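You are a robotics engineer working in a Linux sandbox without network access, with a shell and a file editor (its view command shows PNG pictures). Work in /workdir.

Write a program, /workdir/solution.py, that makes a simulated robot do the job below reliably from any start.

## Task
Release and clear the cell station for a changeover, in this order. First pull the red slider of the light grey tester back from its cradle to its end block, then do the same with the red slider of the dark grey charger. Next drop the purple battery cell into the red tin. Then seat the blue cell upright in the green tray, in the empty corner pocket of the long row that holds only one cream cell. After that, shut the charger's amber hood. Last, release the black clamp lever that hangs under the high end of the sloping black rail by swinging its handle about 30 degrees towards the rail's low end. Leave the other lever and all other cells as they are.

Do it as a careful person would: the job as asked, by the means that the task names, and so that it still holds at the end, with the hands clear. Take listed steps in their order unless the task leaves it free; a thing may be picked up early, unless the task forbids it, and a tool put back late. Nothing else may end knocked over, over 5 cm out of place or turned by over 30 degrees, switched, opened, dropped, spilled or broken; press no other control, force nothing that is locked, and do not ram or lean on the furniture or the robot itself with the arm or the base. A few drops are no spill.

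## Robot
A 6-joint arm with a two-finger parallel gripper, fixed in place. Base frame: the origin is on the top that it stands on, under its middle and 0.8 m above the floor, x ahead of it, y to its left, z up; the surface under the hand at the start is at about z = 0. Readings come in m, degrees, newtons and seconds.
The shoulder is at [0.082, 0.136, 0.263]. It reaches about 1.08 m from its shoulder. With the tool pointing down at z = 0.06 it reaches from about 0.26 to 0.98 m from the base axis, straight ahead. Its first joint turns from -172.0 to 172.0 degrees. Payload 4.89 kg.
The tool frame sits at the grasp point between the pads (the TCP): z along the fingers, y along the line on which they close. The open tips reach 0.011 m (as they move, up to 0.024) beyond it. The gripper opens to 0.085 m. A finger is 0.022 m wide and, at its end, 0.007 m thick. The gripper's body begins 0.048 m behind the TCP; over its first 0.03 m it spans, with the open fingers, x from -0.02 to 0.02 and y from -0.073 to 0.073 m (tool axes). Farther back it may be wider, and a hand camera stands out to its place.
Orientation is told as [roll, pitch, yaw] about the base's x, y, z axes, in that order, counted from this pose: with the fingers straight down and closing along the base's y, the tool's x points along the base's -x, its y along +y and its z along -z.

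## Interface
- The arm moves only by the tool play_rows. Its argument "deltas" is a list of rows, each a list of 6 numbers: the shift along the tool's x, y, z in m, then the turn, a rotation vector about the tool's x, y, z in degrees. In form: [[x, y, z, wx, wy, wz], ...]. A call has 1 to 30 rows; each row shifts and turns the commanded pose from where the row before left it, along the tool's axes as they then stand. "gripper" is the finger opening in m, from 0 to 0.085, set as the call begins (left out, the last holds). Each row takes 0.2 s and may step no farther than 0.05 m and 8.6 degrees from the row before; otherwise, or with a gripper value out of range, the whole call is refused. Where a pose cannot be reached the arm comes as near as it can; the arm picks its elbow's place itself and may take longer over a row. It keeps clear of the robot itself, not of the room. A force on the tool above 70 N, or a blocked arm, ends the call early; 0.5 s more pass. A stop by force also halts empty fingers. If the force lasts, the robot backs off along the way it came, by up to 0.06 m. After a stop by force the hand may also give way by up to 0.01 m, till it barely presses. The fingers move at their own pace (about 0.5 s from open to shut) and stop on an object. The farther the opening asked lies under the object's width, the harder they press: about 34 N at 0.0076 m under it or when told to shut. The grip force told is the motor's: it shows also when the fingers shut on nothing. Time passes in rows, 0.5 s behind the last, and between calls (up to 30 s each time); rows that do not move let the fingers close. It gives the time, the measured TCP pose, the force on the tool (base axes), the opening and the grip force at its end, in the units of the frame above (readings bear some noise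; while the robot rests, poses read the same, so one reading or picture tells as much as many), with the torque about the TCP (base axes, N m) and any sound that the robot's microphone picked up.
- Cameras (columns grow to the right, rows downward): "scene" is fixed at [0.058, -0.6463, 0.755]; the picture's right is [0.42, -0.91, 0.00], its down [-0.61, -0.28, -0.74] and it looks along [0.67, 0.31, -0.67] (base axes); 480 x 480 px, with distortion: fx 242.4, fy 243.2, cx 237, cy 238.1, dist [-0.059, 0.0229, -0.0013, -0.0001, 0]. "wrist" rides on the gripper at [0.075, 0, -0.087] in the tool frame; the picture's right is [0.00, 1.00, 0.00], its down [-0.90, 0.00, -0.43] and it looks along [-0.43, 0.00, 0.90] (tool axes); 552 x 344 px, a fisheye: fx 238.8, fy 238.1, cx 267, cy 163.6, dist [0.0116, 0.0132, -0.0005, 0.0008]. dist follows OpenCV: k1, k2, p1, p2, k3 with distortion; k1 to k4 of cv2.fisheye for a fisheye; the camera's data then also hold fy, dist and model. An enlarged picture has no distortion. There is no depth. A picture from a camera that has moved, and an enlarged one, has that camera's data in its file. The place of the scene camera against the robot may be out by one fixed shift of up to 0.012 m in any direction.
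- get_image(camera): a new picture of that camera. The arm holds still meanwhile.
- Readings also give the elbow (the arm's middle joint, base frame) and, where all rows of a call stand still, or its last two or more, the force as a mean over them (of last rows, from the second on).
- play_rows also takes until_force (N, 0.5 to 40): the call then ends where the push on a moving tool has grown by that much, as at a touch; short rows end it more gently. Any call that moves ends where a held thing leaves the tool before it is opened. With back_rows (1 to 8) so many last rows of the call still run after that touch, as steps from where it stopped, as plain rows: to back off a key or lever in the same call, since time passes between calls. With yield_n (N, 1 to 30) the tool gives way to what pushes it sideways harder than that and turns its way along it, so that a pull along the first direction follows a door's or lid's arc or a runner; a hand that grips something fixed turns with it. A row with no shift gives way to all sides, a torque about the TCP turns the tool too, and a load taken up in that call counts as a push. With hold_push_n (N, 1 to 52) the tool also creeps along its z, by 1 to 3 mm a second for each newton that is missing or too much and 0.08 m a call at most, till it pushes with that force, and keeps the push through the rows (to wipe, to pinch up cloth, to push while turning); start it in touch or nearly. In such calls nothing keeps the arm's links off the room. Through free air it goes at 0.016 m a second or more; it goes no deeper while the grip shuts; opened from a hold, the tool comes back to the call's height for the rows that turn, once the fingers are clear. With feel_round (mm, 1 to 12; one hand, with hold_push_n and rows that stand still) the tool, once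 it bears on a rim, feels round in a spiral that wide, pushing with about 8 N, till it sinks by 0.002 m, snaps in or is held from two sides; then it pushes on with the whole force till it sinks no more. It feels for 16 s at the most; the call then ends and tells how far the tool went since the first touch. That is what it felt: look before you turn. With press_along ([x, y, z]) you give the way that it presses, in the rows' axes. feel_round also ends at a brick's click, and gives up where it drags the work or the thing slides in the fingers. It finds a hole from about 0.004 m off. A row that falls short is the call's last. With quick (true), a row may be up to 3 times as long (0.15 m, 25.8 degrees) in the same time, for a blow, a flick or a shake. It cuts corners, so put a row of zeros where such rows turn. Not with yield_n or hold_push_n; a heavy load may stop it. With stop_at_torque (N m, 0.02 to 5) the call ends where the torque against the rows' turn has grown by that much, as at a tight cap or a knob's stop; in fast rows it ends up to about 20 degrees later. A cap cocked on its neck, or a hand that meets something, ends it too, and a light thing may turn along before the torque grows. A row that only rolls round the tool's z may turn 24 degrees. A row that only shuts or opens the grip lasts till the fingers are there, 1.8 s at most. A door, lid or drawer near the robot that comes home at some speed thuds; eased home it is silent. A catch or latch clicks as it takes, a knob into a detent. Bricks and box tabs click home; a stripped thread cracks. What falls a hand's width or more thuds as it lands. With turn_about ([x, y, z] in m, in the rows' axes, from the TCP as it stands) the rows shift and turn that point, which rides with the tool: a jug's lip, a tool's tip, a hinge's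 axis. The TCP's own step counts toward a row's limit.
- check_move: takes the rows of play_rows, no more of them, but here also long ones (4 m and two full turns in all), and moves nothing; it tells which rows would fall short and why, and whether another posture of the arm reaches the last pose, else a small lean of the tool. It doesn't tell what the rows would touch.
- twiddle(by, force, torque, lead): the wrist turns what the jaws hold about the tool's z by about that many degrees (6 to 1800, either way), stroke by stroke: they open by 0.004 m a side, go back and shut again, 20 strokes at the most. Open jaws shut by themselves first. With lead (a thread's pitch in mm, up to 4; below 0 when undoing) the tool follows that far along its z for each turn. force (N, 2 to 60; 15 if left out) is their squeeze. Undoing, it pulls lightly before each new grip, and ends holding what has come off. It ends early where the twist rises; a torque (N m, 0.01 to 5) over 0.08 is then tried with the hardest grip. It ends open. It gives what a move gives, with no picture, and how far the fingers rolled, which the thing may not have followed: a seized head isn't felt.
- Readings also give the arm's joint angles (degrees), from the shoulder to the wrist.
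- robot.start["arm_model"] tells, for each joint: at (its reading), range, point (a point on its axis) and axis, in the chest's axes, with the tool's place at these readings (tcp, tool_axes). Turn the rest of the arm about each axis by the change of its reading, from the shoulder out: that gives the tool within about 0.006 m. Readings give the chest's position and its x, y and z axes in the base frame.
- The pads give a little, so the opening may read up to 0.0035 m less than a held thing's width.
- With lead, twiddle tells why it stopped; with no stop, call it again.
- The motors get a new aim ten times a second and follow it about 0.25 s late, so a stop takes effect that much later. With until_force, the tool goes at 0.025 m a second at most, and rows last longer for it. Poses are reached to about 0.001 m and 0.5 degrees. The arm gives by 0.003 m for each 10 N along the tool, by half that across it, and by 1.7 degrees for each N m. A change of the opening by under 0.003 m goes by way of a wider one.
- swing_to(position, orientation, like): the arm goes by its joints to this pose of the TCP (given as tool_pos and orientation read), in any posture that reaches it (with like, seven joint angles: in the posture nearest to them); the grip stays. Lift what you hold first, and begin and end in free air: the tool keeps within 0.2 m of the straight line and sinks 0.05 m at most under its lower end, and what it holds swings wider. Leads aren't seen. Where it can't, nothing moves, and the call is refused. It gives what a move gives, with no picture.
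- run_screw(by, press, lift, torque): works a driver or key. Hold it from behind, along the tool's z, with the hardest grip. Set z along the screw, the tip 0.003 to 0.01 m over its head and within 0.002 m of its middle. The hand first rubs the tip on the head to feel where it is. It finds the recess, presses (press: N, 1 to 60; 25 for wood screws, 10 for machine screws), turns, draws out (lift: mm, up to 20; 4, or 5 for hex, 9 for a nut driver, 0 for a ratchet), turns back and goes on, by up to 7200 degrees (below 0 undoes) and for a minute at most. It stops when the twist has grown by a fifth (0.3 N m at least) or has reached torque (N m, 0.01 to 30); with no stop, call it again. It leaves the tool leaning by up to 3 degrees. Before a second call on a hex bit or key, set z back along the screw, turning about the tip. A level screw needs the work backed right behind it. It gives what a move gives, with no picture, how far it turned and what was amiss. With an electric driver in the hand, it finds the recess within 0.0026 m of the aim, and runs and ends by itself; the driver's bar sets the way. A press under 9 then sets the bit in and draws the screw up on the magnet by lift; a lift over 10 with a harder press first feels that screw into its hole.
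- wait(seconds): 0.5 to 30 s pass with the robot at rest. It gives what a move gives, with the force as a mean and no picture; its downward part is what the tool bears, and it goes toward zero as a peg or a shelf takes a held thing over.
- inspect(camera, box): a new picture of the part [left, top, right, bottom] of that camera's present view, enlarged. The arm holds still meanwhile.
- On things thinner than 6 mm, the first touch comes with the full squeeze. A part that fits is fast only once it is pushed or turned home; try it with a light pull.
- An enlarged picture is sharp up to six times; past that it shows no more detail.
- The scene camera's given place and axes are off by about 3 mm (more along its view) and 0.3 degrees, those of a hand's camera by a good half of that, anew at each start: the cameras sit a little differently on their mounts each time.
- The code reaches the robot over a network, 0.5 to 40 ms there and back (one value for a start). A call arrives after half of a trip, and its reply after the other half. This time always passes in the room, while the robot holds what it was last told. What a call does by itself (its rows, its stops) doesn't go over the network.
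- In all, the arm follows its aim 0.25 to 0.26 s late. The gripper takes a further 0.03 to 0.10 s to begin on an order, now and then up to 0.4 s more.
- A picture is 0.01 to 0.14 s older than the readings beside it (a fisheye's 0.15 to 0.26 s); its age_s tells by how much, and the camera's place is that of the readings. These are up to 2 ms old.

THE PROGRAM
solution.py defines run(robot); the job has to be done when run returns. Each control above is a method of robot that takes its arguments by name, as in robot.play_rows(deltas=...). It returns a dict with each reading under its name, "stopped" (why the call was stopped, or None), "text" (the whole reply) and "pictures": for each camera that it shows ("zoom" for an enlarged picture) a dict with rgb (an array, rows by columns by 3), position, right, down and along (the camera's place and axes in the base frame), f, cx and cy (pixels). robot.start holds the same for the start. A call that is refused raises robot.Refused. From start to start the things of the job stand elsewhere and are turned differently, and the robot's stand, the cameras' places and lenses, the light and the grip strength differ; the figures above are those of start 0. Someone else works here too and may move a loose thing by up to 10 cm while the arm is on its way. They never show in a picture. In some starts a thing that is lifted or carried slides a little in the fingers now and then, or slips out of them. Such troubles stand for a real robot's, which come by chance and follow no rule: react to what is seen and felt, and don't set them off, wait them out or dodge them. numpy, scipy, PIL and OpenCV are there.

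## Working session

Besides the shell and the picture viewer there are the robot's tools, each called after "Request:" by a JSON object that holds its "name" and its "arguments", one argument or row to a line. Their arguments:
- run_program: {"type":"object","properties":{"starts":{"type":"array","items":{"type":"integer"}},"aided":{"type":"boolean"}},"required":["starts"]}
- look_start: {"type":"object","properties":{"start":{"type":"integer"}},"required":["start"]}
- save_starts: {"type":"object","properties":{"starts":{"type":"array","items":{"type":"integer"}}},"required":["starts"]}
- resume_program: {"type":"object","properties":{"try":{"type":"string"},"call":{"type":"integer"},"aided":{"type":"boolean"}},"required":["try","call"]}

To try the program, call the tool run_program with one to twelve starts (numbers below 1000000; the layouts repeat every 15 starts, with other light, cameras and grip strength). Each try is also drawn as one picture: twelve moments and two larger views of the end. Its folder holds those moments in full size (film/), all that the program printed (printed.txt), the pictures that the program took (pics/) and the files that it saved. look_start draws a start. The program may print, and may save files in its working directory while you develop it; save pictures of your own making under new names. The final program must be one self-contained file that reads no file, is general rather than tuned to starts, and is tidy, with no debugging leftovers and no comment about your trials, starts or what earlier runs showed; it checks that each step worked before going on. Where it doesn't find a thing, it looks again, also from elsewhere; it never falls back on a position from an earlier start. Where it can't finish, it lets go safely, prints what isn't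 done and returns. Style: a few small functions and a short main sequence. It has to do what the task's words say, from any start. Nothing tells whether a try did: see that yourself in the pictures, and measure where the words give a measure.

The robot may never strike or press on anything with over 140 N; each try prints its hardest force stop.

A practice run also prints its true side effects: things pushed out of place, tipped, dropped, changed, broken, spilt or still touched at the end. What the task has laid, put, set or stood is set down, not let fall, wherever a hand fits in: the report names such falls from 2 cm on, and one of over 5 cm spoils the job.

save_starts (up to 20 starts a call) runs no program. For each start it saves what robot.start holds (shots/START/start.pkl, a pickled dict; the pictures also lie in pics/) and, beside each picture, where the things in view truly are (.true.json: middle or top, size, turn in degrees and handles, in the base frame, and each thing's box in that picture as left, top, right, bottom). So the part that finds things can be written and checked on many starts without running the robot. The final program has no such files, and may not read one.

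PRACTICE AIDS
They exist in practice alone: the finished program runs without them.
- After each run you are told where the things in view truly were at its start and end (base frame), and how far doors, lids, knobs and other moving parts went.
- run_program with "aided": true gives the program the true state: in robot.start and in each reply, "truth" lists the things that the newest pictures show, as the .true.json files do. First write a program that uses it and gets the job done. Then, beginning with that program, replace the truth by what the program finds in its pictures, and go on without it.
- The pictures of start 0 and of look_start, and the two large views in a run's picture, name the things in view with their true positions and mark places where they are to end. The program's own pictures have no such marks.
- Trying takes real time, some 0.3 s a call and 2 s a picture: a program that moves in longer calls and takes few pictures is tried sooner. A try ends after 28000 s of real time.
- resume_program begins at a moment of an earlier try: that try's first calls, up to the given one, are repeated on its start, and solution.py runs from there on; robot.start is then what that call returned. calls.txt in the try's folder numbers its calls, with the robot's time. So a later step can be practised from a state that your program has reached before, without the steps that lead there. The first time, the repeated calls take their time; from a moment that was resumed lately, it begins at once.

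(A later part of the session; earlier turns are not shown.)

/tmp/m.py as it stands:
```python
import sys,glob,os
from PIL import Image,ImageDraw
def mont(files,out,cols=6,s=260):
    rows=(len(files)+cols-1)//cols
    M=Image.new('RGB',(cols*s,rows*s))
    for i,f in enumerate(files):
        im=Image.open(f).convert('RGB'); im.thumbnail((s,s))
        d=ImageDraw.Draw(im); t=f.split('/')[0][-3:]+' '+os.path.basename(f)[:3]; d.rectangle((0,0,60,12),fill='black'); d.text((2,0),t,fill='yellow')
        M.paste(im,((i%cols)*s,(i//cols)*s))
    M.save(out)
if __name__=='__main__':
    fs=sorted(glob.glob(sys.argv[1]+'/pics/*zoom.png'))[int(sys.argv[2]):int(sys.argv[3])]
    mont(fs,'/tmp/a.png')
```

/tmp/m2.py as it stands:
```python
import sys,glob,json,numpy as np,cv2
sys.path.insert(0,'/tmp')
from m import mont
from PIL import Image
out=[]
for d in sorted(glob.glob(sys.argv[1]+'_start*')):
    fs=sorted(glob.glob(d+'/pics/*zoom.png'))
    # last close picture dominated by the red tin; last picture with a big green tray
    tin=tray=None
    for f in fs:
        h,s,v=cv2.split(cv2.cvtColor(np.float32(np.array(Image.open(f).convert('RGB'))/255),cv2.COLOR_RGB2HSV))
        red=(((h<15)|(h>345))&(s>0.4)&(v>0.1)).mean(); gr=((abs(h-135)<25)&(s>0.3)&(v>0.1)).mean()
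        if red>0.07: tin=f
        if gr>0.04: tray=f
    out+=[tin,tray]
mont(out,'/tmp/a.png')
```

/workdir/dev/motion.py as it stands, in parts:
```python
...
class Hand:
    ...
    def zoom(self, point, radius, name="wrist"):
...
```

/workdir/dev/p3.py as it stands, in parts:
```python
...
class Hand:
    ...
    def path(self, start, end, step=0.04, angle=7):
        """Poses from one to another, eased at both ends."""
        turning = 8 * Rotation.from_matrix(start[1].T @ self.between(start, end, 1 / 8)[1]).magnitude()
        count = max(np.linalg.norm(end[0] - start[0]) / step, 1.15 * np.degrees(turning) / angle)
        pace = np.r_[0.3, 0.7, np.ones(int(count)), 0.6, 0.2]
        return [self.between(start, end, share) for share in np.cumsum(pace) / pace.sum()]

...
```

Request:
{"name": "run_program", "arguments": {
  "starts": [117,118,119,120,121,122,123,124,125,126,127,128]
}}

```text
start 117: the program ran to its end; ended at 231 s after 157 calls; force stops 0; side effects: none; picture: runs/030_start117/film.png
truly, at the start (base frame, m): red tester probe middle [0.707, -0.328, 0.056], slid to 0.013 (shut 0.0, open 0.013); red charger probe middle [0.416, -0.332, 0.056], slid to 0.013 (shut 0.0, open 0.013); purple returned cell middle [0.588, -0.427, 0.035], turned 14.0 degrees; red reject tin middle [0.535, 0.043, 0.048], turned -26.0 degrees; blue returned cell middle [0.55, -0.423, 0.035], turned 0.0 degrees; green finished tray pocket one top [0.821, -0.305, 0.003], turned 0.0 degrees; amber charger hood middle [0.377, -0.268, 0.093], turned to 80.0 degrees (shut 0.0, open 80.0); left black clamp lever middle [1.014, -0.05, 0.209], turned to -0.0 degrees (shut 0.0, open 32.0); orange charge button middle [0.498, -0.33, 0.045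], slid to -0.0 (shut 0.0, open 0.003); black charge dial middle [0.478, -0.253, 0.049], turned to 0.0 degrees (shut 0.0, open 90.0)
truly, at the end (base frame, m): red tester probe middle [0.72, -0.328, 0.056], slid to 0.0001 (shut 0.0, open 0.013); red charger probe middle [0.429, -0.332, 0.056], slid to 0.0003 (shut 0.0, open 0.013); purple returned cell middle [0.533, 0.042, 0.039], turned 8.0 degrees; red reject tin middle [0.535, 0.043, 0.048], turned -25.0 degrees; blue returned cell middle [0.821, -0.305, 0.038], turned -24.0 degrees; green finished tray pocket one top [0.821, -0.305, 0.003], turned 0.0 degrees; amber charger hood middle [0.377, -0.332, 0.073], turned to -0.0 degrees (shut 0.0, open 80.0); left black clamp lever middle [1.025, -0.05, 0.213], turned to 32.0 degrees (shut 0.0, open 32.0); new cell middle [0.933, -0.246, 0.038], turned -141.0 degrees; new cell middle [0.971, -0.246, 0.038], turned 136.0 degrees; new cell middle [0.933, -0.284, 0.038], turned -20.0 degrees; new cell middle [0.971, -0.284, 0.038], turned -176.0 degrees; labelled cell middle [0.859, -0.229, 0.038], turned -71.0 degrees; labelled cell middle [0.859, -0.191, 0.038], turned -46.0 degrees; new cell middle [1.009, -0.284, 0.038], turned -9.0 degrees; black infeed tray middle [0.99, -0.265, 0.013], turned 0.0 degrees
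truly, parts that move: red tester probe slides from 0 (shut) to 13 (open) mm: 13 at the start, 0.1 to 13 on the way, 0.1 at the end; red charger probe slides from 0 (shut) to 13 (open) mm: 13 at the start, 0.3 to 13 on the way, 0.3 at the end; amber charger hood turns from 0 (shut) to 80 (open) degrees: 80 at the start, -0 to 80 on the way, -0 at the end; left black clamp lever turns from 0 (shut) to 32 (open) degrees: -0 at the start, -0 to 32 on the way, 32 at the end; orange charge button slides from 0 (shut) to 3 (open) mm: -0 at the start, -0 to -0 on the way, -0 at the end; black charge dial turns from 0 (shut) to 90 (open) degrees: 0 at the start, 0 to 0 on the way, 0 at the end; charger contact pin slides from 0 (shut) to 4 (open) mm: -0 at the start, -0 to -0 on the way, -0 at the end; green test button slides from 0 (shut) to 3 (open) mm: -0 at the start, -0 to -0 on the way, -0 at the end
All steps are done.

start 118: the program ran to its end; ended at 201 s after 142 calls; force stops 0; side effects: none; picture: runs/030_start118/film.png
truly, at the start (base frame, m): red tester probe middle [0.607, -0.328, 0.056], slid to 0.013 (shut 0.0, open 0.013); red charger probe middle [0.316, -0.332, 0.056], slid to 0.013 (shut 0.0, open 0.013); purple returned cell middle [0.421, -0.517, 0.035], turned 54.0 degrees; red reject tin middle [0.586, -0.112, 0.048], turned -88.0 degrees; blue returned cell middle [0.45, -0.372, 0.035], turned 0.0 degrees; green finished tray pocket one top [0.721, -0.254, 0.003], turned 0.0 degrees; amber charger hood middle [0.277, -0.268, 0.093], turned to 80.0 degrees (shut 0.0, open 80.0); left black clamp lever middle [0.914, -0.05, 0.209], turned to -0.0 degrees (shut 0.0, open 32.0)
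truly, at the end (base frame, m): red tester probe middle [0.62, -0.328, 0.056], slid to 0.0001 (shut 0.0, open 0.013); red charger probe middle [0.329, -0.332, 0.056], slid to 0.0002 (shut 0.0, open 0.013); red reject tin middle [0.585, -0.112, 0.048], turned -88.0 degrees; blue returned cell middle [0.721, -0.253, 0.038], turned 11.0 degrees; green finished tray pocket one top [0.721, -0.254, 0.003], turned 0.0 degrees; amber charger hood middle [0.277, -0.332, 0.073], turned to -0.0 degrees (shut 0.0, open 80.0); left black clamp lever middle [0.925, -0.05, 0.213], turned to 32.0 degrees (shut 0.0, open 32.0); new cell middle [0.833, -0.233, 0.038], turned -20.0 degrees; new cell middle [0.833, -0.195, 0.038], turned -141.0 degrees; new cell middle [0.871, -0.233, 0.038], turned -176.0 degrees; new cell middle [0.871, -0.195, 0.038], turned 136.0 degrees; new cell middle [0.909, -0.233, 0.038], turned -9.0 degrees; labelled cell middle [0.759, -0.178, 0.038], turned -71.0 degrees; new cell middle [0.947, -0.233, 0.038], turned 29.0 degrees; black infeed tray middle [0.89, -0.214, 0.013], turned 0.0 degrees; labelled cell middle [0.759, -0.14, 0.038], turned -46.0 degrees
truly, parts that move: red tester probe slides from 0 (shut) to 13 (open) mm: 13 at the start, 0.1 to 13 on the way, 0.1 at the end; red charger probe slides from 0 (shut) to 13 (open) mm: 13 at the start, 0.2 to 13 on the way, 0.2 at the end; amber charger hood turns from 0 (shut) to 80 (open) degrees: 80 at the start, -0 to 80 on the way, -0 at the end; left black clamp lever turns from 0 (shut) to 32 (open) degrees: -0 at the start, -0 to 32 on the way, 32 at the end; green test button slides from 0 (shut) to 3 (open) mm: -0 at the start, -0 to -0 on the way, -0 at the end; orange charge button slides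 from 0 (shut) to 3 (open) mm: -0 at the start, -0 to -0 on the way, -0 at the end; black charge dial turns from 0 (shut) to 90 (open) degrees: 0 at the start, 0 to 0 on the way, 0 at the end; top left drawer slides from 0 (shut) to 380 (open) mm: 0 at the start, 0 to 0 on the way, 0 at the end
All steps are done.

start 119: the program ran to its end; ended at 202 s after 143 calls; force stops 0; side effects: none; picture: runs/030_start119/film.png
truly, at the start (base frame, m): red tester probe middle [0.607, -0.328, 0.056], slid to 0.013 (shut 0.0, open 0.013); red charger probe middle [0.316, -0.332, 0.056], slid to 0.013 (shut 0.0, open 0.013); purple returned cell middle [0.559, -0.397, 0.035], turned 117.0 degrees; red reject tin middle [0.416, 0.08, 0.048], turned -68.0 degrees; blue returned cell middle [0.45, -0.384, 0.035], turned 0.0 degrees; green finished tray pocket one top [0.721, -0.266, 0.003], turned 0.0 degrees; amber charger hood middle [0.277, -0.268, 0.093], turned to 80.0 degrees (shut 0.0, open 80.0); left black clamp lever middle [0.914, -0.05, 0.209], turned to -0.0 degrees (shut 0.0, open 32.0); labelled cell middle [0.721, -0.152, 0.038], turned 63.0 degrees; labelled cell middle [0.759, -0.152, 0.038], turned -46.0 degrees; battery cell middle [1.014, 0.009, 0.319], turned 180.0 degrees; labelled cell middle [0.759, -0.19, 0.038], turned -71.0 degrees; green test button middle [0.628, -0.247, 0.045], slid to -0.0 (shut 0.0, open 0.003); green finished tray middle [0.74, -0.209, 0.013], turned 0.0 degrees
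truly, at the end (base frame, m): red tester probe middle [0.62, -0.328, 0.056], slid to 0.0 (shut 0.0, open 0.013); red charger probe middle [0.329, -0.332, 0.056], slid to 0.0001 (shut 0.0, open 0.013); purple returned cell middle [0.43, 0.078, 0.039], turned -156.0 degrees; red reject tin middle [0.416, 0.08, 0.048], turned -68.0 degrees; blue returned cell middle [0.722, -0.266, 0.038], turned 11.0 degrees; green finished tray pocket one top [0.721, -0.266, 0.003], turned 0.0 degrees; amber charger hood middle [0.277, -0.332, 0.073], turned to -0.0 degrees (shut 0.0, open 80.0); left black clamp lever middle [0.925, -0.05, 0.213], turned to 32.0 degrees (shut 0.0, open 32.0); new cell middle [0.833, -0.207, 0.038], turned -141.0 degrees; new cell middle [0.871, -0.207, 0.038], turned 136.0 degrees; new cell middle [0.833, -0.245, 0.038], turned -20.0 degrees; new cell middle [0.871, -0.245, 0.038], turned -176.0 degrees; new cell middle [0.909, -0.245, 0.038], turned -9.0 degrees; labelled cell middle [0.759, -0.19, 0.038], turned -71.0 degrees; new cell middle [0.947, -0.245, 0.038], turned 29.0 degrees; labelled cell middle [0.759, -0.152, 0.038], turned -46.0 degrees
truly, parts that move: red tester probe slides from 0 (shut) to 13 (open) mm: 13 at the start, 0 to 13 on the way, 0 at the end; red charger probe slides from 0 (shut) to 13 (open) mm: 13 at the start, 0.1 to 13 on the way, 0.1 at the end; amber charger hood turns from 0 (shut) to 80 (open) degrees: 80 at the start, -0 to 80 on the way, -0 at the end; left black clamp lever turns from 0 (shut) to 32 (open) degrees: -0 at the start, -0 to 32 on the way, 32 at the end; green test button slides from 0 (shut) to 3 (open) mm: -0 at the start, -0 to -0 on the way, -0 at the end; black charge dial turns from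 0 (shut) to 90 (open) degrees: 0 at the start, 0 to 0 on the way, 0 at the end; orange charge button slides from 0 (shut) to 3 (open) mm: -0 at the start, -0 to -0 on the way, -0 at the end; charger contact pin slides from 0 (shut) to 4 (open) mm: -0 at the start, -0 to -0 on the way, -0 at the end
All steps are done.

start 120: the program ran to its end; ended at 208 s after 145 calls; force stops 0; side effects: none; picture: runs/030_start120/film.png
truly, at the start (base frame, m): red tester probe middle [0.707, -0.328, 0.056], slid to 0.013 (shut 0.0, open 0.013); red charger probe middle [0.416, -0.332, 0.056], slid to 0.013 (shut 0.0, open 0.013); purple returned cell middle [0.864, -0.483, 0.035], turned -2.0 degrees; red reject tin middle [0.761, -0.045, 0.048], turned 154.0 degrees; blue returned cell middle [0.55, -0.435, 0.035], turned 0.0 degrees; green finished tray pocket one top [0.821, -0.317, 0.003], turned 0.0 degrees; amber charger hood middle [0.377, -0.268, 0.093], turned to 80.0 degrees (shut 0.0, open 80.0); left black clamp lever middle [1.014, -0.05, 0.209], turned to -0.0 degrees (shut 0.0, open 32.0); black charge dial middle [0.478, -0.253, 0.049], turned to 0.0 degrees (shut 0.0, open 90.0); orange charge button middle [0.498, -0.33, 0.045], slid to -0.0 (shut 0.0, open 0.003)
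truly, at the end (base frame, m): red tester probe middle [0.72, -0.328, 0.056], slid to 0.0004 (shut 0.0, open 0.013); red charger probe middle [0.429, -0.332, 0.056], slid to 0.0002 (shut 0.0, open 0.013); purple returned cell middle [0.758, -0.047, 0.039], turned 53.0 degrees; red reject tin middle [0.761, -0.046, 0.048], turned 154.0 degrees; blue returned cell middle [0.822, -0.316, 0.038], turned 22.0 degrees; green finished tray pocket one top [0.821, -0.317, 0.003], turned 0.0 degrees; amber charger hood middle [0.377, -0.332, 0.073], turned to -0.0 degrees (shut 0.0, open 80.0); left black clamp lever middle [1.025, -0.05, 0.213], turned to 32.0 degrees (shut 0.0, open 32.0); new cell middle [0.933, -0.258, 0.038], turned -141.0 degrees; new cell middle [0.971, -0.258, 0.038], turned 136.0 degrees; new cell middle [0.933, -0.296, 0.038], turned -20.0 degrees; new cell middle [0.971, -0.296, 0.038], turned -176.0 degrees; labelled cell middle [0.859, -0.203, 0.038], turned -46.0 degrees; labelled cell middle [0.859, -0.241, 0.038], turned -71.0 degrees; new cell middle [1.009, -0.296, 0.038], turned -9.0 degrees; black infeed tray middle [0.99, -0.277, 0.013], turned 0.0 degrees
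truly, parts that move: red tester probe slides from 0 (shut) to 13 (open) mm: 13 at the start, 0.4 to 13 on the way, 0.4 at the end; red charger probe slides from 0 (shut) to 13 (open) mm: 13 at the start, 0.2 to 13 on the way, 0.2 at the end; amber charger hood turns from 0 (shut) to 80 (open) degrees: 80 at the start, -0 to 80 on the way, -0 at the end; left black clamp lever turns from 0 (shut) to 32 (open) degrees: -0 at the start, -0 to 32 on the way, 32 at the end; black charge dial turns from 0 (shut) to 90 (open) degrees: 0 at the start, 0 to 0 on the way, 0 at the end; orange charge button slides from 0 (shut) to 3 (open) mm: -0 at the start, -0 to -0 on the way, -0 at the end; green test button slides from 0 (shut) to 3 (open) mm: -0 at the start, -0 to -0 on the way, -0 at the end; top left drawer slides from 0 (shut) to 380 (open) mm: 0 at the start, 0 to 0 on the way, 0 at the end
All steps are done.

start 121: the program ran to its end; ended at 209 s after 145 calls; force stops 0; side effects: none; picture: runs/030_start121/film.png
truly, at the start (base frame, m): red tester probe middle [0.707, -0.328, 0.056], slid to 0.013 (shut 0.0, open 0.013); red charger probe middle [0.416, -0.332, 0.056], slid to 0.013 (shut 0.0, open 0.013); purple returned cell middle [0.895, -0.39, 0.035], turned 0.0 degrees; red reject tin middle [0.534, 0.027, 0.048], turned -134.0 degrees; blue returned cell middle [0.55, -0.399, 0.035], turned 0.0 degrees; green finished tray pocket one top [0.821, -0.281, 0.003], turned 0.0 degrees; amber charger hood middle [0.377, -0.268, 0.093], turned to 80.0 degrees (shut 0.0, open 80.0); left black clamp lever middle [1.014, -0.05, 0.209], turned to -0.0 degrees (shut 0.0, open 32.0); black charge dial middle [0.478, -0.253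, 0.049], turned to 0.0 degrees (shut 0.0, open 90.0); orange charge button middle [0.498, -0.33, 0.045], slid to -0.0 (shut 0.0, open 0.003); green test button middle [0.728, -0.247, 0.045], slid to -0.0 (shut 0.0, open 0.003)
truly, at the end (base frame, m): red tester probe middle [0.72, -0.328, 0.056], slid to 0.0001 (shut 0.0, open 0.013); red charger probe middle [0.429, -0.332, 0.056], slid to 0.0001 (shut 0.0, open 0.013); red reject tin middle [0.536, 0.026, 0.048], turned -134.0 degrees; blue returned cell middle [0.821, -0.281, 0.038], turned 54.0 degrees; green finished tray pocket one top [0.821, -0.281, 0.003], turned 0.0 degrees; amber charger hood middle [0.377, -0.332, 0.073], turned to -0.0 degrees (shut 0.0, open 80.0); left black clamp lever middle [1.025, -0.05, 0.213], turned to 32.0 degrees (shut 0.0, open 32.0); new cell middle [0.933, -0.222, 0.038], turned -141.0 degrees; new cell middle [0.971, -0.222, 0.038], turned 136.0 degrees; new cell middle [0.933, -0.26, 0.038], turned -20.0 degrees; new cell middle [0.971, -0.26, 0.038], turned -176.0 degrees; new cell middle [1.009, -0.26, 0.038], turned -9.0 degrees; labelled cell middle [0.859, -0.205, 0.038], turned -71.0 degrees; labelled cell middle [0.859, -0.167, 0.038], turned -46.0 degrees; new cell middle [1.047, -0.26, 0.038], turned 29.0 degrees; black infeed tray middle [0.99, -0.241, 0.013], turned 0.0 degrees
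truly, parts that move: red tester probe slides from 0 (shut) to 13 (open) mm: 13 at the start, 0.1 to 13 on the way, 0.1 at the end; red charger probe slides from 0 (shut) to 13 (open) mm: 13 at the start, 0.1 to 13 on the way, 0.1 at the end; amber charger hood turns from 0 (shut) to 80 (open) degrees: 80 at the start, -0 to 80 on the way, -0 at the end; left black clamp lever turns from 0 (shut) to 32 (open) degrees: -0 at the start, -0 to 32 on the way, 32 at the end; black charge dial turns from 0 (shut) to 90 (open) degrees: 0 at the start, 0 to 0 on the way, 0 at the end; orange charge button slides from 0 (shut) to 3 (open) mm: -0 at the start, -0 to -0 on the way, -0 at the end; green test button slides from 0 (shut) to 3 (open) mm: -0 at the start, -0 to -0 on the way, -0 at the end; charger contact pin slides from 0 (shut) to 4 (open) mm: -0 at the start, -0 to -0 on the way, -0 at the end
All steps are done.

start 122: the program ran to its end; ended at 213 s after 147 calls; force stops 0; side effects: none; picture: runs/030_start122/film.png
truly, at the start (base frame, m): red tester probe middle [0.268, -0.732, 0.056], slid to 0.013 (shut 0.0, open 0.013); red charger probe middle [0.06, -0.529, 0.056], slid to 0.013 (shut 0.0, open 0.013); purple returned cell middle [-0.064, -0.746, 0.035], turned -90.0 degrees; red reject tin middle [0.395, -0.518, 0.048], turned -176.0 degrees; blue returned cell middle [0.09, -0.688, 0.035], turned -45.0 degrees; green finished tray pocket one top [0.365, -0.796, 0.003], turned -45.0 degrees; amber charger hood middle [0.077, -0.456, 0.093], turned to 80.0 degrees (shut 0.0, open 80.0); left black clamp lever middle [0.682, -0.752, 0.209], turned to -0.0 degrees (shut 0.0, open 32.0); black charge dial middle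 [0.159, -0.517, 0.049], turned to 0.0 degrees (shut 0.0, open 90.0)
truly, at the end (base frame, m): red charger probe middle [0.069, -0.538, 0.056], slid to 0.0001 (shut 0.0, open 0.013); purple returned cell middle [0.399, -0.527, 0.039], turned -51.0 degrees; red reject tin middle [0.395, -0.518, 0.048], turned -176.0 degrees; amber charger hood middle [0.032, -0.502, 0.073], turned to -0.0 degrees (shut 0.0, open 80.0); left black clamp lever middle [0.689, -0.76, 0.213], turned to 32.0 degrees (shut 0.0, open 32.0); new cell middle [0.486, -0.834, 0.038], turned 174.0 degrees; new cell middle [0.513, -0.861, 0.038], turned 91.0 degrees; new cell middle [0.459, -0.861, 0.038], turned -65.0 degrees; new cell middle [0.486, -0.887, 0.038], turned 139.0 degrees; labelled cell middle [0.445, -0.769, 0.038], turned -117.0 degrees; labelled cell middle [0.472, -0.743, 0.038], turned -92.0 degrees; new cell middle [0.513, -0.914, 0.038], turned -54.0 degrees; black infeed tray middle [0.513, -0.887, 0.013], turned -45.0 degrees; new cell middle [0.54, -0.941, 0.038], turned -16.0 degrees; labelled cell middle [0.445, -0.716, 0.038], turned 18.0 degrees; green finished tray middle [0.418, -0.769, 0.013], turned -45.0 degrees
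truly, parts that move: red tester probe slides from 0 (shut) to 13 (open) mm: 13 at the start, 0 to 13 on the way, 0 at the end; red charger probe slides from 0 (shut) to 13 (open) mm: 13 at the start, 0.1 to 13 on the way, 0.1 at the end; amber charger hood turns from 0 (shut) to 80 (open) degrees: 80 at the start, -0 to 80 on the way, -0 at the end; left black clamp lever turns from 0 (shut) to 32 (open) degrees: -0 at the start, -0 to 32 on the way, 32 at the end; black charge dial turns from 0 (shut) to 90 (open) degrees: 0 at the start, 0 to 0 on the way, 0 at the end; green test button slides from 0 (shut) to 3 (open) mm: -0 at the start, -0 to -0 on the way, -0 at the end; tester contact pin slides from 0 (shut) to 4 (open) mm: -0 at the start, -0 to -0 on the way, -0 at the end; orange charge button slides from 0 (shut) to 3 (open) mm: -0 at the start, -0 to -0 on the way, -0 at the end
All steps are done.

start 123: the program ran to its end; ended at 208 s after 149 calls; force stops 0; side effects: none; picture: runs/030_start123/film.png
truly, at the start (base frame, m): red tester probe middle [0.328, 0.607, 0.056], slid to 0.013 (shut 0.0, open 0.013); red charger probe middle [0.332, 0.316, 0.056], slid to 0.013 (shut 0.0, open 0.013); purple returned cell middle [0.552, 0.798, 0.035], turned 64.0 degrees; red reject tin middle [0.085, 0.525, 0.048], turned 155.0 degrees; blue returned cell middle [0.408, 0.45, 0.035], turned 90.0 degrees; green finished tray pocket one top [0.29, 0.721, 0.003], turned 90.0 degrees; amber charger hood middle [0.268, 0.277, 0.093], turned to 80.0 degrees (shut 0.0, open 80.0); left black clamp lever middle [0.05, 0.914, 0.209], turned to -0.0 degrees (shut 0.0, open 32.0); black charge dial middle [0.253, 0.378, 0.049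], turned to 0.0 degrees (shut 0.0, open 90.0); orange charge button middle [0.33, 0.398, 0.045], slid to -0.0 (shut 0.0, open 0.003); green test button middle [0.247, 0.628, 0.045], slid to -0.0 (shut 0.0, open 0.003)
truly, at the end (base frame, m): purple returned cell middle [0.063, 0.535, 0.015], turned -18.0 degrees; red reject tin middle [0.085, 0.526, 0.048], turned 154.0 degrees; left black clamp lever middle [0.05, 0.925, 0.213], turned to 32.0 degrees (shut 0.0, open 32.0); new cell middle [0.231, 0.833, 0.038], turned -51.0 degrees; new cell middle [0.231, 0.871, 0.038], turned -134.0 degrees; new cell middle [0.269, 0.833, 0.038], turned 70.0 degrees; new cell middle [0.269, 0.871, 0.038], turned -86.0 degrees; new cell middle [0.269, 0.909, 0.038], turned 81.0 degrees; labelled cell middle [0.214, 0.759, 0.038], turned 19.0 degrees; labelled cell middle [0.176, 0.759, 0.038], turned 44.0 degrees; new cell middle [0.269, 0.947, 0.038], turned 119.0 degrees; black infeed tray middle [0.25, 0.89, 0.013], turned 90.0 degrees; labelled cell middle [0.176, 0.721, 0.038], turned 153.0 degrees; green finished tray middle [0.233, 0.74, 0.013], turned 90.0 degrees; white feed button middle [0.333, 1.029, 0.057], slid to -0.0 (shut 0.0, open 0.003); battery cell middle [-0.009, 1.014, 0.319], turned -90.0 degrees
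truly, parts that move: red tester probe slides from 0 (shut) to 13 (open) mm: 13 at the start, 0.1 to 13 on the way, 0.1 at the end; red charger probe slides from 0 (shut) to 13 (open) mm: 13 at the start, -0 to 13 on the way, -0 at the end; amber charger hood turns from 0 (shut) to 80 (open) degrees: 80 at the start, -0 to 80 on the way, -0 at the end; left black clamp lever turns from 0 (shut) to 32 (open) degrees: -0 at the start, -0 to 32 on the way, 32 at the end; black charge dial turns from 0 (shut) to 90 (open) degrees: 0 at the start, 0 to 0 on the way, 0 at the end; orange charge button slides from 0 (shut) to 3 (open) mm: -0 at the start, -0 to -0 on the way, -0 at the end; green test button slides from 0 (shut) to 3 (open) mm: -0 at the start, -0 to -0 on the way, -0 at the end; tester contact pin slides from 0 (shut) to 4 (open) mm: -0 at the start, -0 to -0 on the way, -0 at the end
All steps are done.

start 124: the program ran to its end; ended at 202 s after 153 calls; force stops 0; side effects: none; picture: runs/030_start124/film.png
truly, at the start (base frame, m): red tester probe middle [0.607, -0.328, 0.056], slid to 0.013 (shut 0.0, open 0.013); red charger probe middle [0.316, -0.332, 0.056], slid to 0.013 (shut 0.0, open 0.013); purple returned cell middle [0.399, -0.47, 0.035], turned -152.0 degrees; red reject tin middle [0.361, -0.111, 0.048], turned 161.0 degrees; blue returned cell middle [0.45, -0.495, 0.035], turned 0.0 degrees; green finished tray pocket one top [0.721, -0.377, 0.003], turned 0.0 degrees; amber charger hood middle [0.277, -0.268, 0.093], turned to 80.0 degrees (shut 0.0, open 80.0); left black clamp lever middle [0.914, -0.05, 0.209], turned to -0.0 degrees (shut 0.0, open 32.0); orange charge button middle [0.398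, -0.33, 0.045], slid to -0.0 (shut 0.0, open 0.003); black charge dial middle [0.378, -0.253, 0.049], turned to 0.0 degrees (shut 0.0, open 90.0)
truly, at the end (base frame, m): red tester probe middle [0.62, -0.328, 0.056], slid to 0.0 (shut 0.0, open 0.013); red charger probe middle [0.329, -0.332, 0.056], slid to 0.0001 (shut 0.0, open 0.013); purple returned cell middle [0.364, -0.124, 0.039], turned -174.0 degrees; red reject tin middle [0.361, -0.111, 0.048], turned 161.0 degrees; blue returned cell middle [0.722, -0.377, 0.038], turned 70.0 degrees; green finished tray pocket one top [0.721, -0.377, 0.003], turned 0.0 degrees; amber charger hood middle [0.277, -0.332, 0.073], turned to -0.0 degrees (shut 0.0, open 80.0); left black clamp lever middle [0.925, -0.05, 0.213], turned to 32.0 degrees (shut 0.0, open 32.0); labelled cell middle [0.759, -0.263, 0.038], turned -46.0 degrees; new cell middle [0.833, -0.318, 0.038], turned -141.0 degrees; new cell middle [0.871, -0.318, 0.038], turned 136.0 degrees; labelled cell middle [0.759, -0.301, 0.038], turned -71.0 degrees; labelled cell middle [0.721, -0.263, 0.038], turned 63.0 degrees; new cell middle [0.833, -0.356, 0.038], turned -20.0 degrees; new cell middle [0.871, -0.356, 0.038], turned -176.0 degrees; new cell middle [0.909, -0.356, 0.038], turned -9.0 degrees
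truly, parts that move: red tester probe slides from 0 (shut) to 13 (open) mm: 13 at the start, 0 to 13 on the way, 0 at the end; red charger probe slides from 0 (shut) to 13 (open) mm: 13 at the start, 0.1 to 13 on the way, 0.1 at the end; amber charger hood turns from 0 (shut) to 80 (open) degrees: 80 at the start, -0 to 80 on the way, -0 at the end; left black clamp lever turns from 0 (shut) to 32 (open) degrees: -0 at the start, -0 to 32 on the way, 32 at the end; orange charge button slides from 0 (shut) to 3 (open) mm: -0 at the start, -0 to -0 on the way, -0 at the end; black charge dial turns from 0 (shut) to 90 (open) degrees: 0 at the start, 0 to 0 on the way, 0 at the end; charger contact pin slides from 0 (shut) to 4 (open) mm: -0 at the start, -0 to -0 on the way, -0 at the end; tester contact pin slides from 0 (shut) to 4 (open) mm: -0 at the start, -0 to -0 on the way, -0 at the end
All steps are done.

start 125: the program ran to its end; ended at 209 s after 144 calls; force stops 0; side effects: none; picture: runs/030_start125/film.png
truly, at the start (base frame, m): red tester probe middle [0.707, -0.328, 0.056], slid to 0.013 (shut 0.0, open 0.013); red charger probe middle [0.416, -0.332, 0.056], slid to 0.013 (shut 0.0, open 0.013); purple returned cell middle [0.666, -0.396, 0.035], turned -123.0 degrees; red reject tin middle [0.484, -0.081, 0.048], turned -34.0 degrees; blue returned cell middle [0.55, -0.399, 0.035], turned 0.0 degrees; green finished tray pocket one top [0.821, -0.281, 0.003], turned 0.0 degrees; amber charger hood middle [0.377, -0.268, 0.093], turned to 80.0 degrees (shut 0.0, open 80.0); left black clamp lever middle [1.014, -0.05, 0.209], turned to -0.0 degrees (shut 0.0, open 32.0); orange charge button middle [0.498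, -0.33, 0.045], slid to -0.0 (shut 0.0, open 0.003); black charge dial middle [0.478, -0.253, 0.049], turned to 0.0 degrees (shut 0.0, open 90.0)
truly, at the end (base frame, m): red tester probe middle [0.72, -0.328, 0.056], slid to 0.0001 (shut 0.0, open 0.013); red charger probe middle [0.429, -0.332, 0.056], slid to -0.0 (shut 0.0, open 0.013); purple returned cell middle [0.484, -0.08, 0.039], turned -123.0 degrees; red reject tin middle [0.484, -0.081, 0.048], turned -34.0 degrees; blue returned cell middle [0.821, -0.282, 0.038], turned 52.0 degrees; green finished tray pocket one top [0.822, -0.281, 0.003], turned 0.0 degrees; amber charger hood middle [0.377, -0.332, 0.073], turned to 0.3 degrees (shut 0.0, open 80.0); left black clamp lever middle [1.025, -0.05, 0.213], turned to 32.0 degrees (shut 0.0, open 32.0); new cell middle [0.933, -0.222, 0.038], turned -141.0 degrees; new cell middle [0.971, -0.222, 0.038], turned 136.0 degrees; new cell middle [0.933, -0.26, 0.038], turned -20.0 degrees; new cell middle [0.971, -0.26, 0.038], turned -176.0 degrees; new cell middle [1.009, -0.26, 0.038], turned -9.0 degrees; labelled cell middle [0.859, -0.205, 0.038], turned -71.0 degrees; labelled cell middle [0.859, -0.167, 0.038], turned -46.0 degrees; new cell middle [1.047, -0.26, 0.038], turned 29.0 degrees
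truly, parts that move: red tester probe slides from 0 (shut) to 13 (open) mm: 13 at the start, 0.1 to 13 on the way, 0.1 at the end; red charger probe slides from 0 (shut) to 13 (open) mm: 13 at the start, -0 to 13 on the way, -0 at the end; amber charger hood turns from 0 (shut) to 80 (open) degrees: 80 at the start, -0 to 80 on the way, 0.3 at the end; left black clamp lever turns from 0 (shut) to 32 (open) degrees: -0 at the start, -0 to 32 on the way, 32 at the end; orange charge button slides from 0 (shut) to 3 (open) mm: -0 at the start, -0 to -0 on the way, -0 at the end; black charge dial turns from 0 (shut) to 90 (open) degrees: 0 at the start, 0 to 0 on the way, 0 at the end; charger contact pin slides from 0 (shut) to 4 (open) mm: -0 at the start, -0 to -0 on the way, -0 at the end; green test button slides from 0 (shut) to 3 (open) mm: -0 at the start, -0 to -0 on the way, -0 at the end
All steps are done.

start 126: the program ran to its end; ended at 239 s after 159 calls; force stops 0; side effects: none; picture: runs/030_start126/film.png
truly, at the start (base frame, m): red tester probe middle [0.268, -0.732, 0.056], slid to 0.013 (shut 0.0, open 0.013); red charger probe middle [0.06, -0.529, 0.056], slid to 0.013 (shut 0.0, open 0.013); purple returned cell middle [-0.026, -0.834, 0.035], turned -85.0 degrees; red reject tin middle [0.35, -0.405, 0.048], turned 125.0 degrees; blue returned cell middle [0.091, -0.687, 0.035], turned -45.0 degrees; green finished tray pocket one top [0.366, -0.795, 0.003], turned -45.0 degrees; amber charger hood middle [0.077, -0.456, 0.093], turned to 80.0 degrees (shut 0.0, open 80.0); left black clamp lever middle [0.682, -0.752, 0.209], turned to -0.0 degrees (shut 0.0, open 32.0); black charge dial middle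 [0.159, -0.517, 0.049], turned to 0.0 degrees (shut 0.0, open 90.0)
truly, at the end (base frame, m): red tester probe middle [0.278, -0.741, 0.056], slid to 0.0002 (shut 0.0, open 0.013); purple returned cell middle [0.344, -0.408, 0.015], turned 18.0 degrees; red reject tin middle [0.351, -0.406, 0.048], turned 125.0 degrees; blue returned cell middle [0.367, -0.795, 0.038], turned -54.0 degrees; green finished tray pocket one top [0.366, -0.795, 0.003], turned -45.0 degrees; amber charger hood middle [0.032, -0.502, 0.073], turned to -0.0 degrees (shut 0.0, open 80.0); left black clamp lever middle [0.69, -0.76, 0.213], turned to 32.0 degrees (shut 0.0, open 32.0); new cell middle [0.487, -0.833, 0.038], turned 174.0 degrees; new cell middle [0.514, -0.86, 0.038], turned 91.0 degrees; new cell middle [0.46, -0.86, 0.038], turned -65.0 degrees; new cell middle [0.487, -0.887, 0.038], turned 139.0 degrees; labelled cell middle [0.446, -0.768, 0.038], turned -116.0 degrees; new cell middle [0.514, -0.913, 0.038], turned -54.0 degrees; labelled cell middle [0.473, -0.742, 0.038], turned -91.0 degrees; black infeed tray middle [0.514, -0.887, 0.013], turned -45.0 degrees; new cell middle [0.541, -0.94, 0.038], turned -16.0 degrees
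truly, parts that move: red tester probe slides from 0 (shut) to 13 (open) mm: 13 at the start, 0.2 to 13 on the way, 0.2 at the end; red charger probe slides from 0 (shut) to 13 (open) mm: 13 at the start, 0 to 13 on the way, 0 at the end; amber charger hood turns from 0 (shut) to 80 (open) degrees: 80 at the start, -0 to 80 on the way, -0 at the end; left black clamp lever turns from 0 (shut) to 32 (open) degrees: -0 at the start, -0 to 32 on the way, 32 at the end; black charge dial turns from 0 (shut) to 90 (open) degrees: 0 at the start, 0 to 0 on the way, 0 at the end; green test button slides from 0 (shut) to 3 (open) mm: -0 at the start, -0 to -0 on the way, -0 at the end; tester contact pin slides from 0 (shut) to 4 (open) mm: -0 at the start, -0 to -0 on the way, -0 at the end; orange charge button slides from 0 (shut) to 3 (open) mm: -0 at the start, -0 to -0 on the way, -0 at the end
All steps are done.

start 127: the program ran to its end; ended at 221 s after 180 calls; force stops 0; side effects: none; picture: runs/030_start127/film.png
truly, at the start (base frame, m): red tester probe middle [0.661, 0.197, 0.056], slid to 0.013 (shut 0.0, open 0.013); red charger probe middle [0.458, -0.011, 0.056], slid to 0.013 (shut 0.0, open 0.013); purple returned cell middle [0.753, 0.008, 0.035], turned -95.0 degrees; red reject tin middle [0.226, 0.274, 0.048], turned -128.0 degrees; blue returned cell middle [0.595, 0.041, 0.035], turned 45.0 degrees; green finished tray pocket one top [0.704, 0.316, 0.003], turned 45.0 degrees; amber charger hood middle [0.385, 0.006, 0.093], turned to 80.0 degrees (shut 0.0, open 80.0); left black clamp lever middle [0.681, 0.611, 0.209], turned to -0.0 degrees (shut 0.0, open 32.0); black charge dial middle [0.446, 0.088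, 0.049], turned to 0.0 degrees (shut 0.0, open 90.0); green test button middle [0.619, 0.269, 0.045], slid to -0.0 (shut 0.0, open 0.003); orange charge button middle [0.515, 0.048, 0.045], slid to -0.0 (shut 0.0, open 0.003); labelled cell middle [0.623, 0.397, 0.038], turned 108.0 degrees; labelled cell middle [0.65, 0.424, 0.038], turned -1.0 degrees; labelled cell middle [0.677, 0.397, 0.038], turned -26.0 degrees; green finished tray middle [0.677, 0.37, 0.013], turned 45.0 degrees
truly, at the end (base frame, m): red tester probe middle [0.671, 0.207, 0.056], slid to 0.0 (shut 0.0, open 0.013); red charger probe middle [0.468, -0.002, 0.056], slid to 0.0 (shut 0.0, open 0.013); red reject tin middle [0.225, 0.273, 0.048], turned -128.0 degrees; blue returned cell middle [0.703, 0.316, 0.038], turned 56.0 degrees; green finished tray pocket one top [0.704, 0.316, 0.003], turned 45.0 degrees; amber charger hood middle [0.431, -0.039, 0.073], turned to -0.0 degrees (shut 0.0, open 80.0); left black clamp lever middle [0.689, 0.619, 0.213], turned to 32.0 degrees (shut 0.0, open 32.0); new cell middle [0.741, 0.437, 0.038], turned -96.0 degrees; new cell middle [0.768, 0.464, 0.038], turned -179.0 degrees; new cell middle [0.768, 0.41, 0.038], turned 25.0 degrees; new cell middle [0.795, 0.437, 0.038], turned -131.0 degrees; new cell middle [0.822, 0.464, 0.038], turned 36.0 degrees; labelled cell middle [0.677, 0.397, 0.038], turned -26.0 degrees; labelled cell middle [0.65, 0.424, 0.038], turned -1.0 degrees; new cell middle [0.849, 0.491, 0.038], turned 74.0 degrees; black infeed tray middle [0.795, 0.464, 0.013], turned 45.0 degrees
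truly, parts that move: red tester probe slides from 0 (shut) to 13 (open) mm: 13 at the start, -0 to 13 on the way, 0 at the end; red charger probe slides from 0 (shut) to 13 (open) mm: 13 at the start, 0 to 13 on the way, 0 at the end; amber charger hood turns from 0 (shut) to 80 (open) degrees: 80 at the start, -0 to 80 on the way, -0 at the end; left black clamp lever turns from 0 (shut) to 32 (open) degrees: -0 at the start, -0 to 32 on the way, 32 at the end; black charge dial turns from 0 (shut) to 90 (open) degrees: 0 at the start, 0 to 0 on the way, 0 at the end; green test button slides from 0 (shut) to 3 (open) mm: -0 at the start, -0 to -0 on the way, -0 at the end; orange charge button slides from 0 (shut) to 3 (open) mm: -0 at the start, -0 to -0 on the way, -0 at the end; top left drawer slides from 0 (shut) to 380 (open) mm: 0 at the start, 0 to 0 on the way, 0 at the end
All steps are done.

start 128: the program ran to its end; ended at 231 s after 158 calls; force stops 0; side effects: none; picture: runs/030_start128/film.png
truly, at the start (base frame, m): red tester probe middle [0.707, -0.378, 0.056], slid to 0.013 (shut 0.0, open 0.013); red charger probe middle [0.416, -0.382, 0.056], slid to 0.013 (shut 0.0, open 0.013); purple returned cell middle [0.899, -0.514, 0.035], turned -178.0 degrees; red reject tin middle [0.558, -0.151, 0.048], turned -146.0 degrees; blue returned cell middle [0.55, -0.443, 0.035], turned 0.0 degrees; green finished tray pocket one top [0.821, -0.325, 0.003], turned 0.0 degrees; amber charger hood middle [0.377, -0.318, 0.093], turned to 80.0 degrees (shut 0.0, open 80.0); left black clamp lever middle [1.014, -0.1, 0.209], turned to -0.0 degrees (shut 0.0, open 32.0)
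truly, at the end (base frame, m): red tester probe middle [0.72, -0.378, 0.056], slid to 0.0001 (shut 0.0, open 0.013); red charger probe middle [0.429, -0.382, 0.056], slid to 0.0001 (shut 0.0, open 0.013); purple returned cell middle [0.554, -0.157, 0.015], turned -122.0 degrees; red reject tin middle [0.559, -0.152, 0.048], turned -146.0 degrees; green finished tray pocket one top [0.821, -0.325, 0.003], turned 0.0 degrees; amber charger hood middle [0.377, -0.382, 0.073], turned to -0.0 degrees (shut 0.0, open 80.0); left black clamp lever middle [1.025, -0.1, 0.213], turned to 32.0 degrees (shut 0.0, open 32.0); new cell middle [0.933, -0.266, 0.038], turned -141.0 degrees; new cell middle [0.971, -0.266, 0.038], turned 136.0 degrees; new cell middle [0.933, -0.304, 0.038], turned -20.0 degrees; new cell middle [0.971, -0.304, 0.038], turned -176.0 degrees; new cell middle [1.009, -0.304, 0.038], turned -9.0 degrees; labelled cell middle [0.859, -0.249, 0.038], turned -71.0 degrees; labelled cell middle [0.859, -0.211, 0.038], turned -46.0 degrees; new cell middle [1.047, -0.304, 0.038], turned 29.0 degrees; black infeed tray middle [0.99, -0.285, 0.013], turned 0.0 degrees
truly, parts that move: red tester probe slides from 0 (shut) to 13 (open) mm: 13 at the start, 0.1 to 13 on the way, 0.1 at the end; red charger probe slides from 0 (shut) to 13 (open) mm: 13 at the start, 0.1 to 13 on the way, 0.1 at the end; amber charger hood turns from 0 (shut) to 80 (open) degrees: 80 at the start, -0 to 80 on the way, -0 at the end; left black clamp lever turns from 0 (shut) to 32 (open) degrees: -0 at the start, -0 to 32 on the way, 32 at the end; green test button slides from 0 (shut) to 3 (open) mm: -0 at the start, -0 to -0 on the way, -0 at the end; orange charge button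 slides from 0 (shut) to 3 (open) mm: -0 at the start, -0 to -0 on the way, -0 at the end; black charge dial turns from 0 (shut) to 90 (open) degrees: 0 at the start, 0 to 0 on the way, 0 at the end; top left drawer slides from 0 (shut) to 380 (open) mm: 0 at the start, 0 to 0 on the way, 0 at the end
All steps are done.
```

```bash
cd /workdir/runs; python3 /tmp/m2.py 030; cp /tmp/a.png /tmp/b.png; for d in 030_*; do echo $d $(ls $d/pics/*zoom.png | wc -l) $(grep -c wait $d/calls.txt); done
python3 - <<'E'
import sys,glob
sys.path.insert(0,'/tmp')
from m import mont
fs=[]
for s in (117,126,127,128):
    f=sorted(glob.glob('030_start%d/pics/*zoom.png'%s))
    fs+=f[-20:-4]
mont(fs,'/tmp/a.png',8,200)
E
```

```text
030_start117 27 1
030_start118 25 1
030_start119 26 1
030_start120 25 1
030_start121 26 1
030_start122 26 2
030_start123 30 1
030_start124 26 1
030_start125 25 2
030_start126 28 1
030_start127 44 1
030_start128 28 1
```

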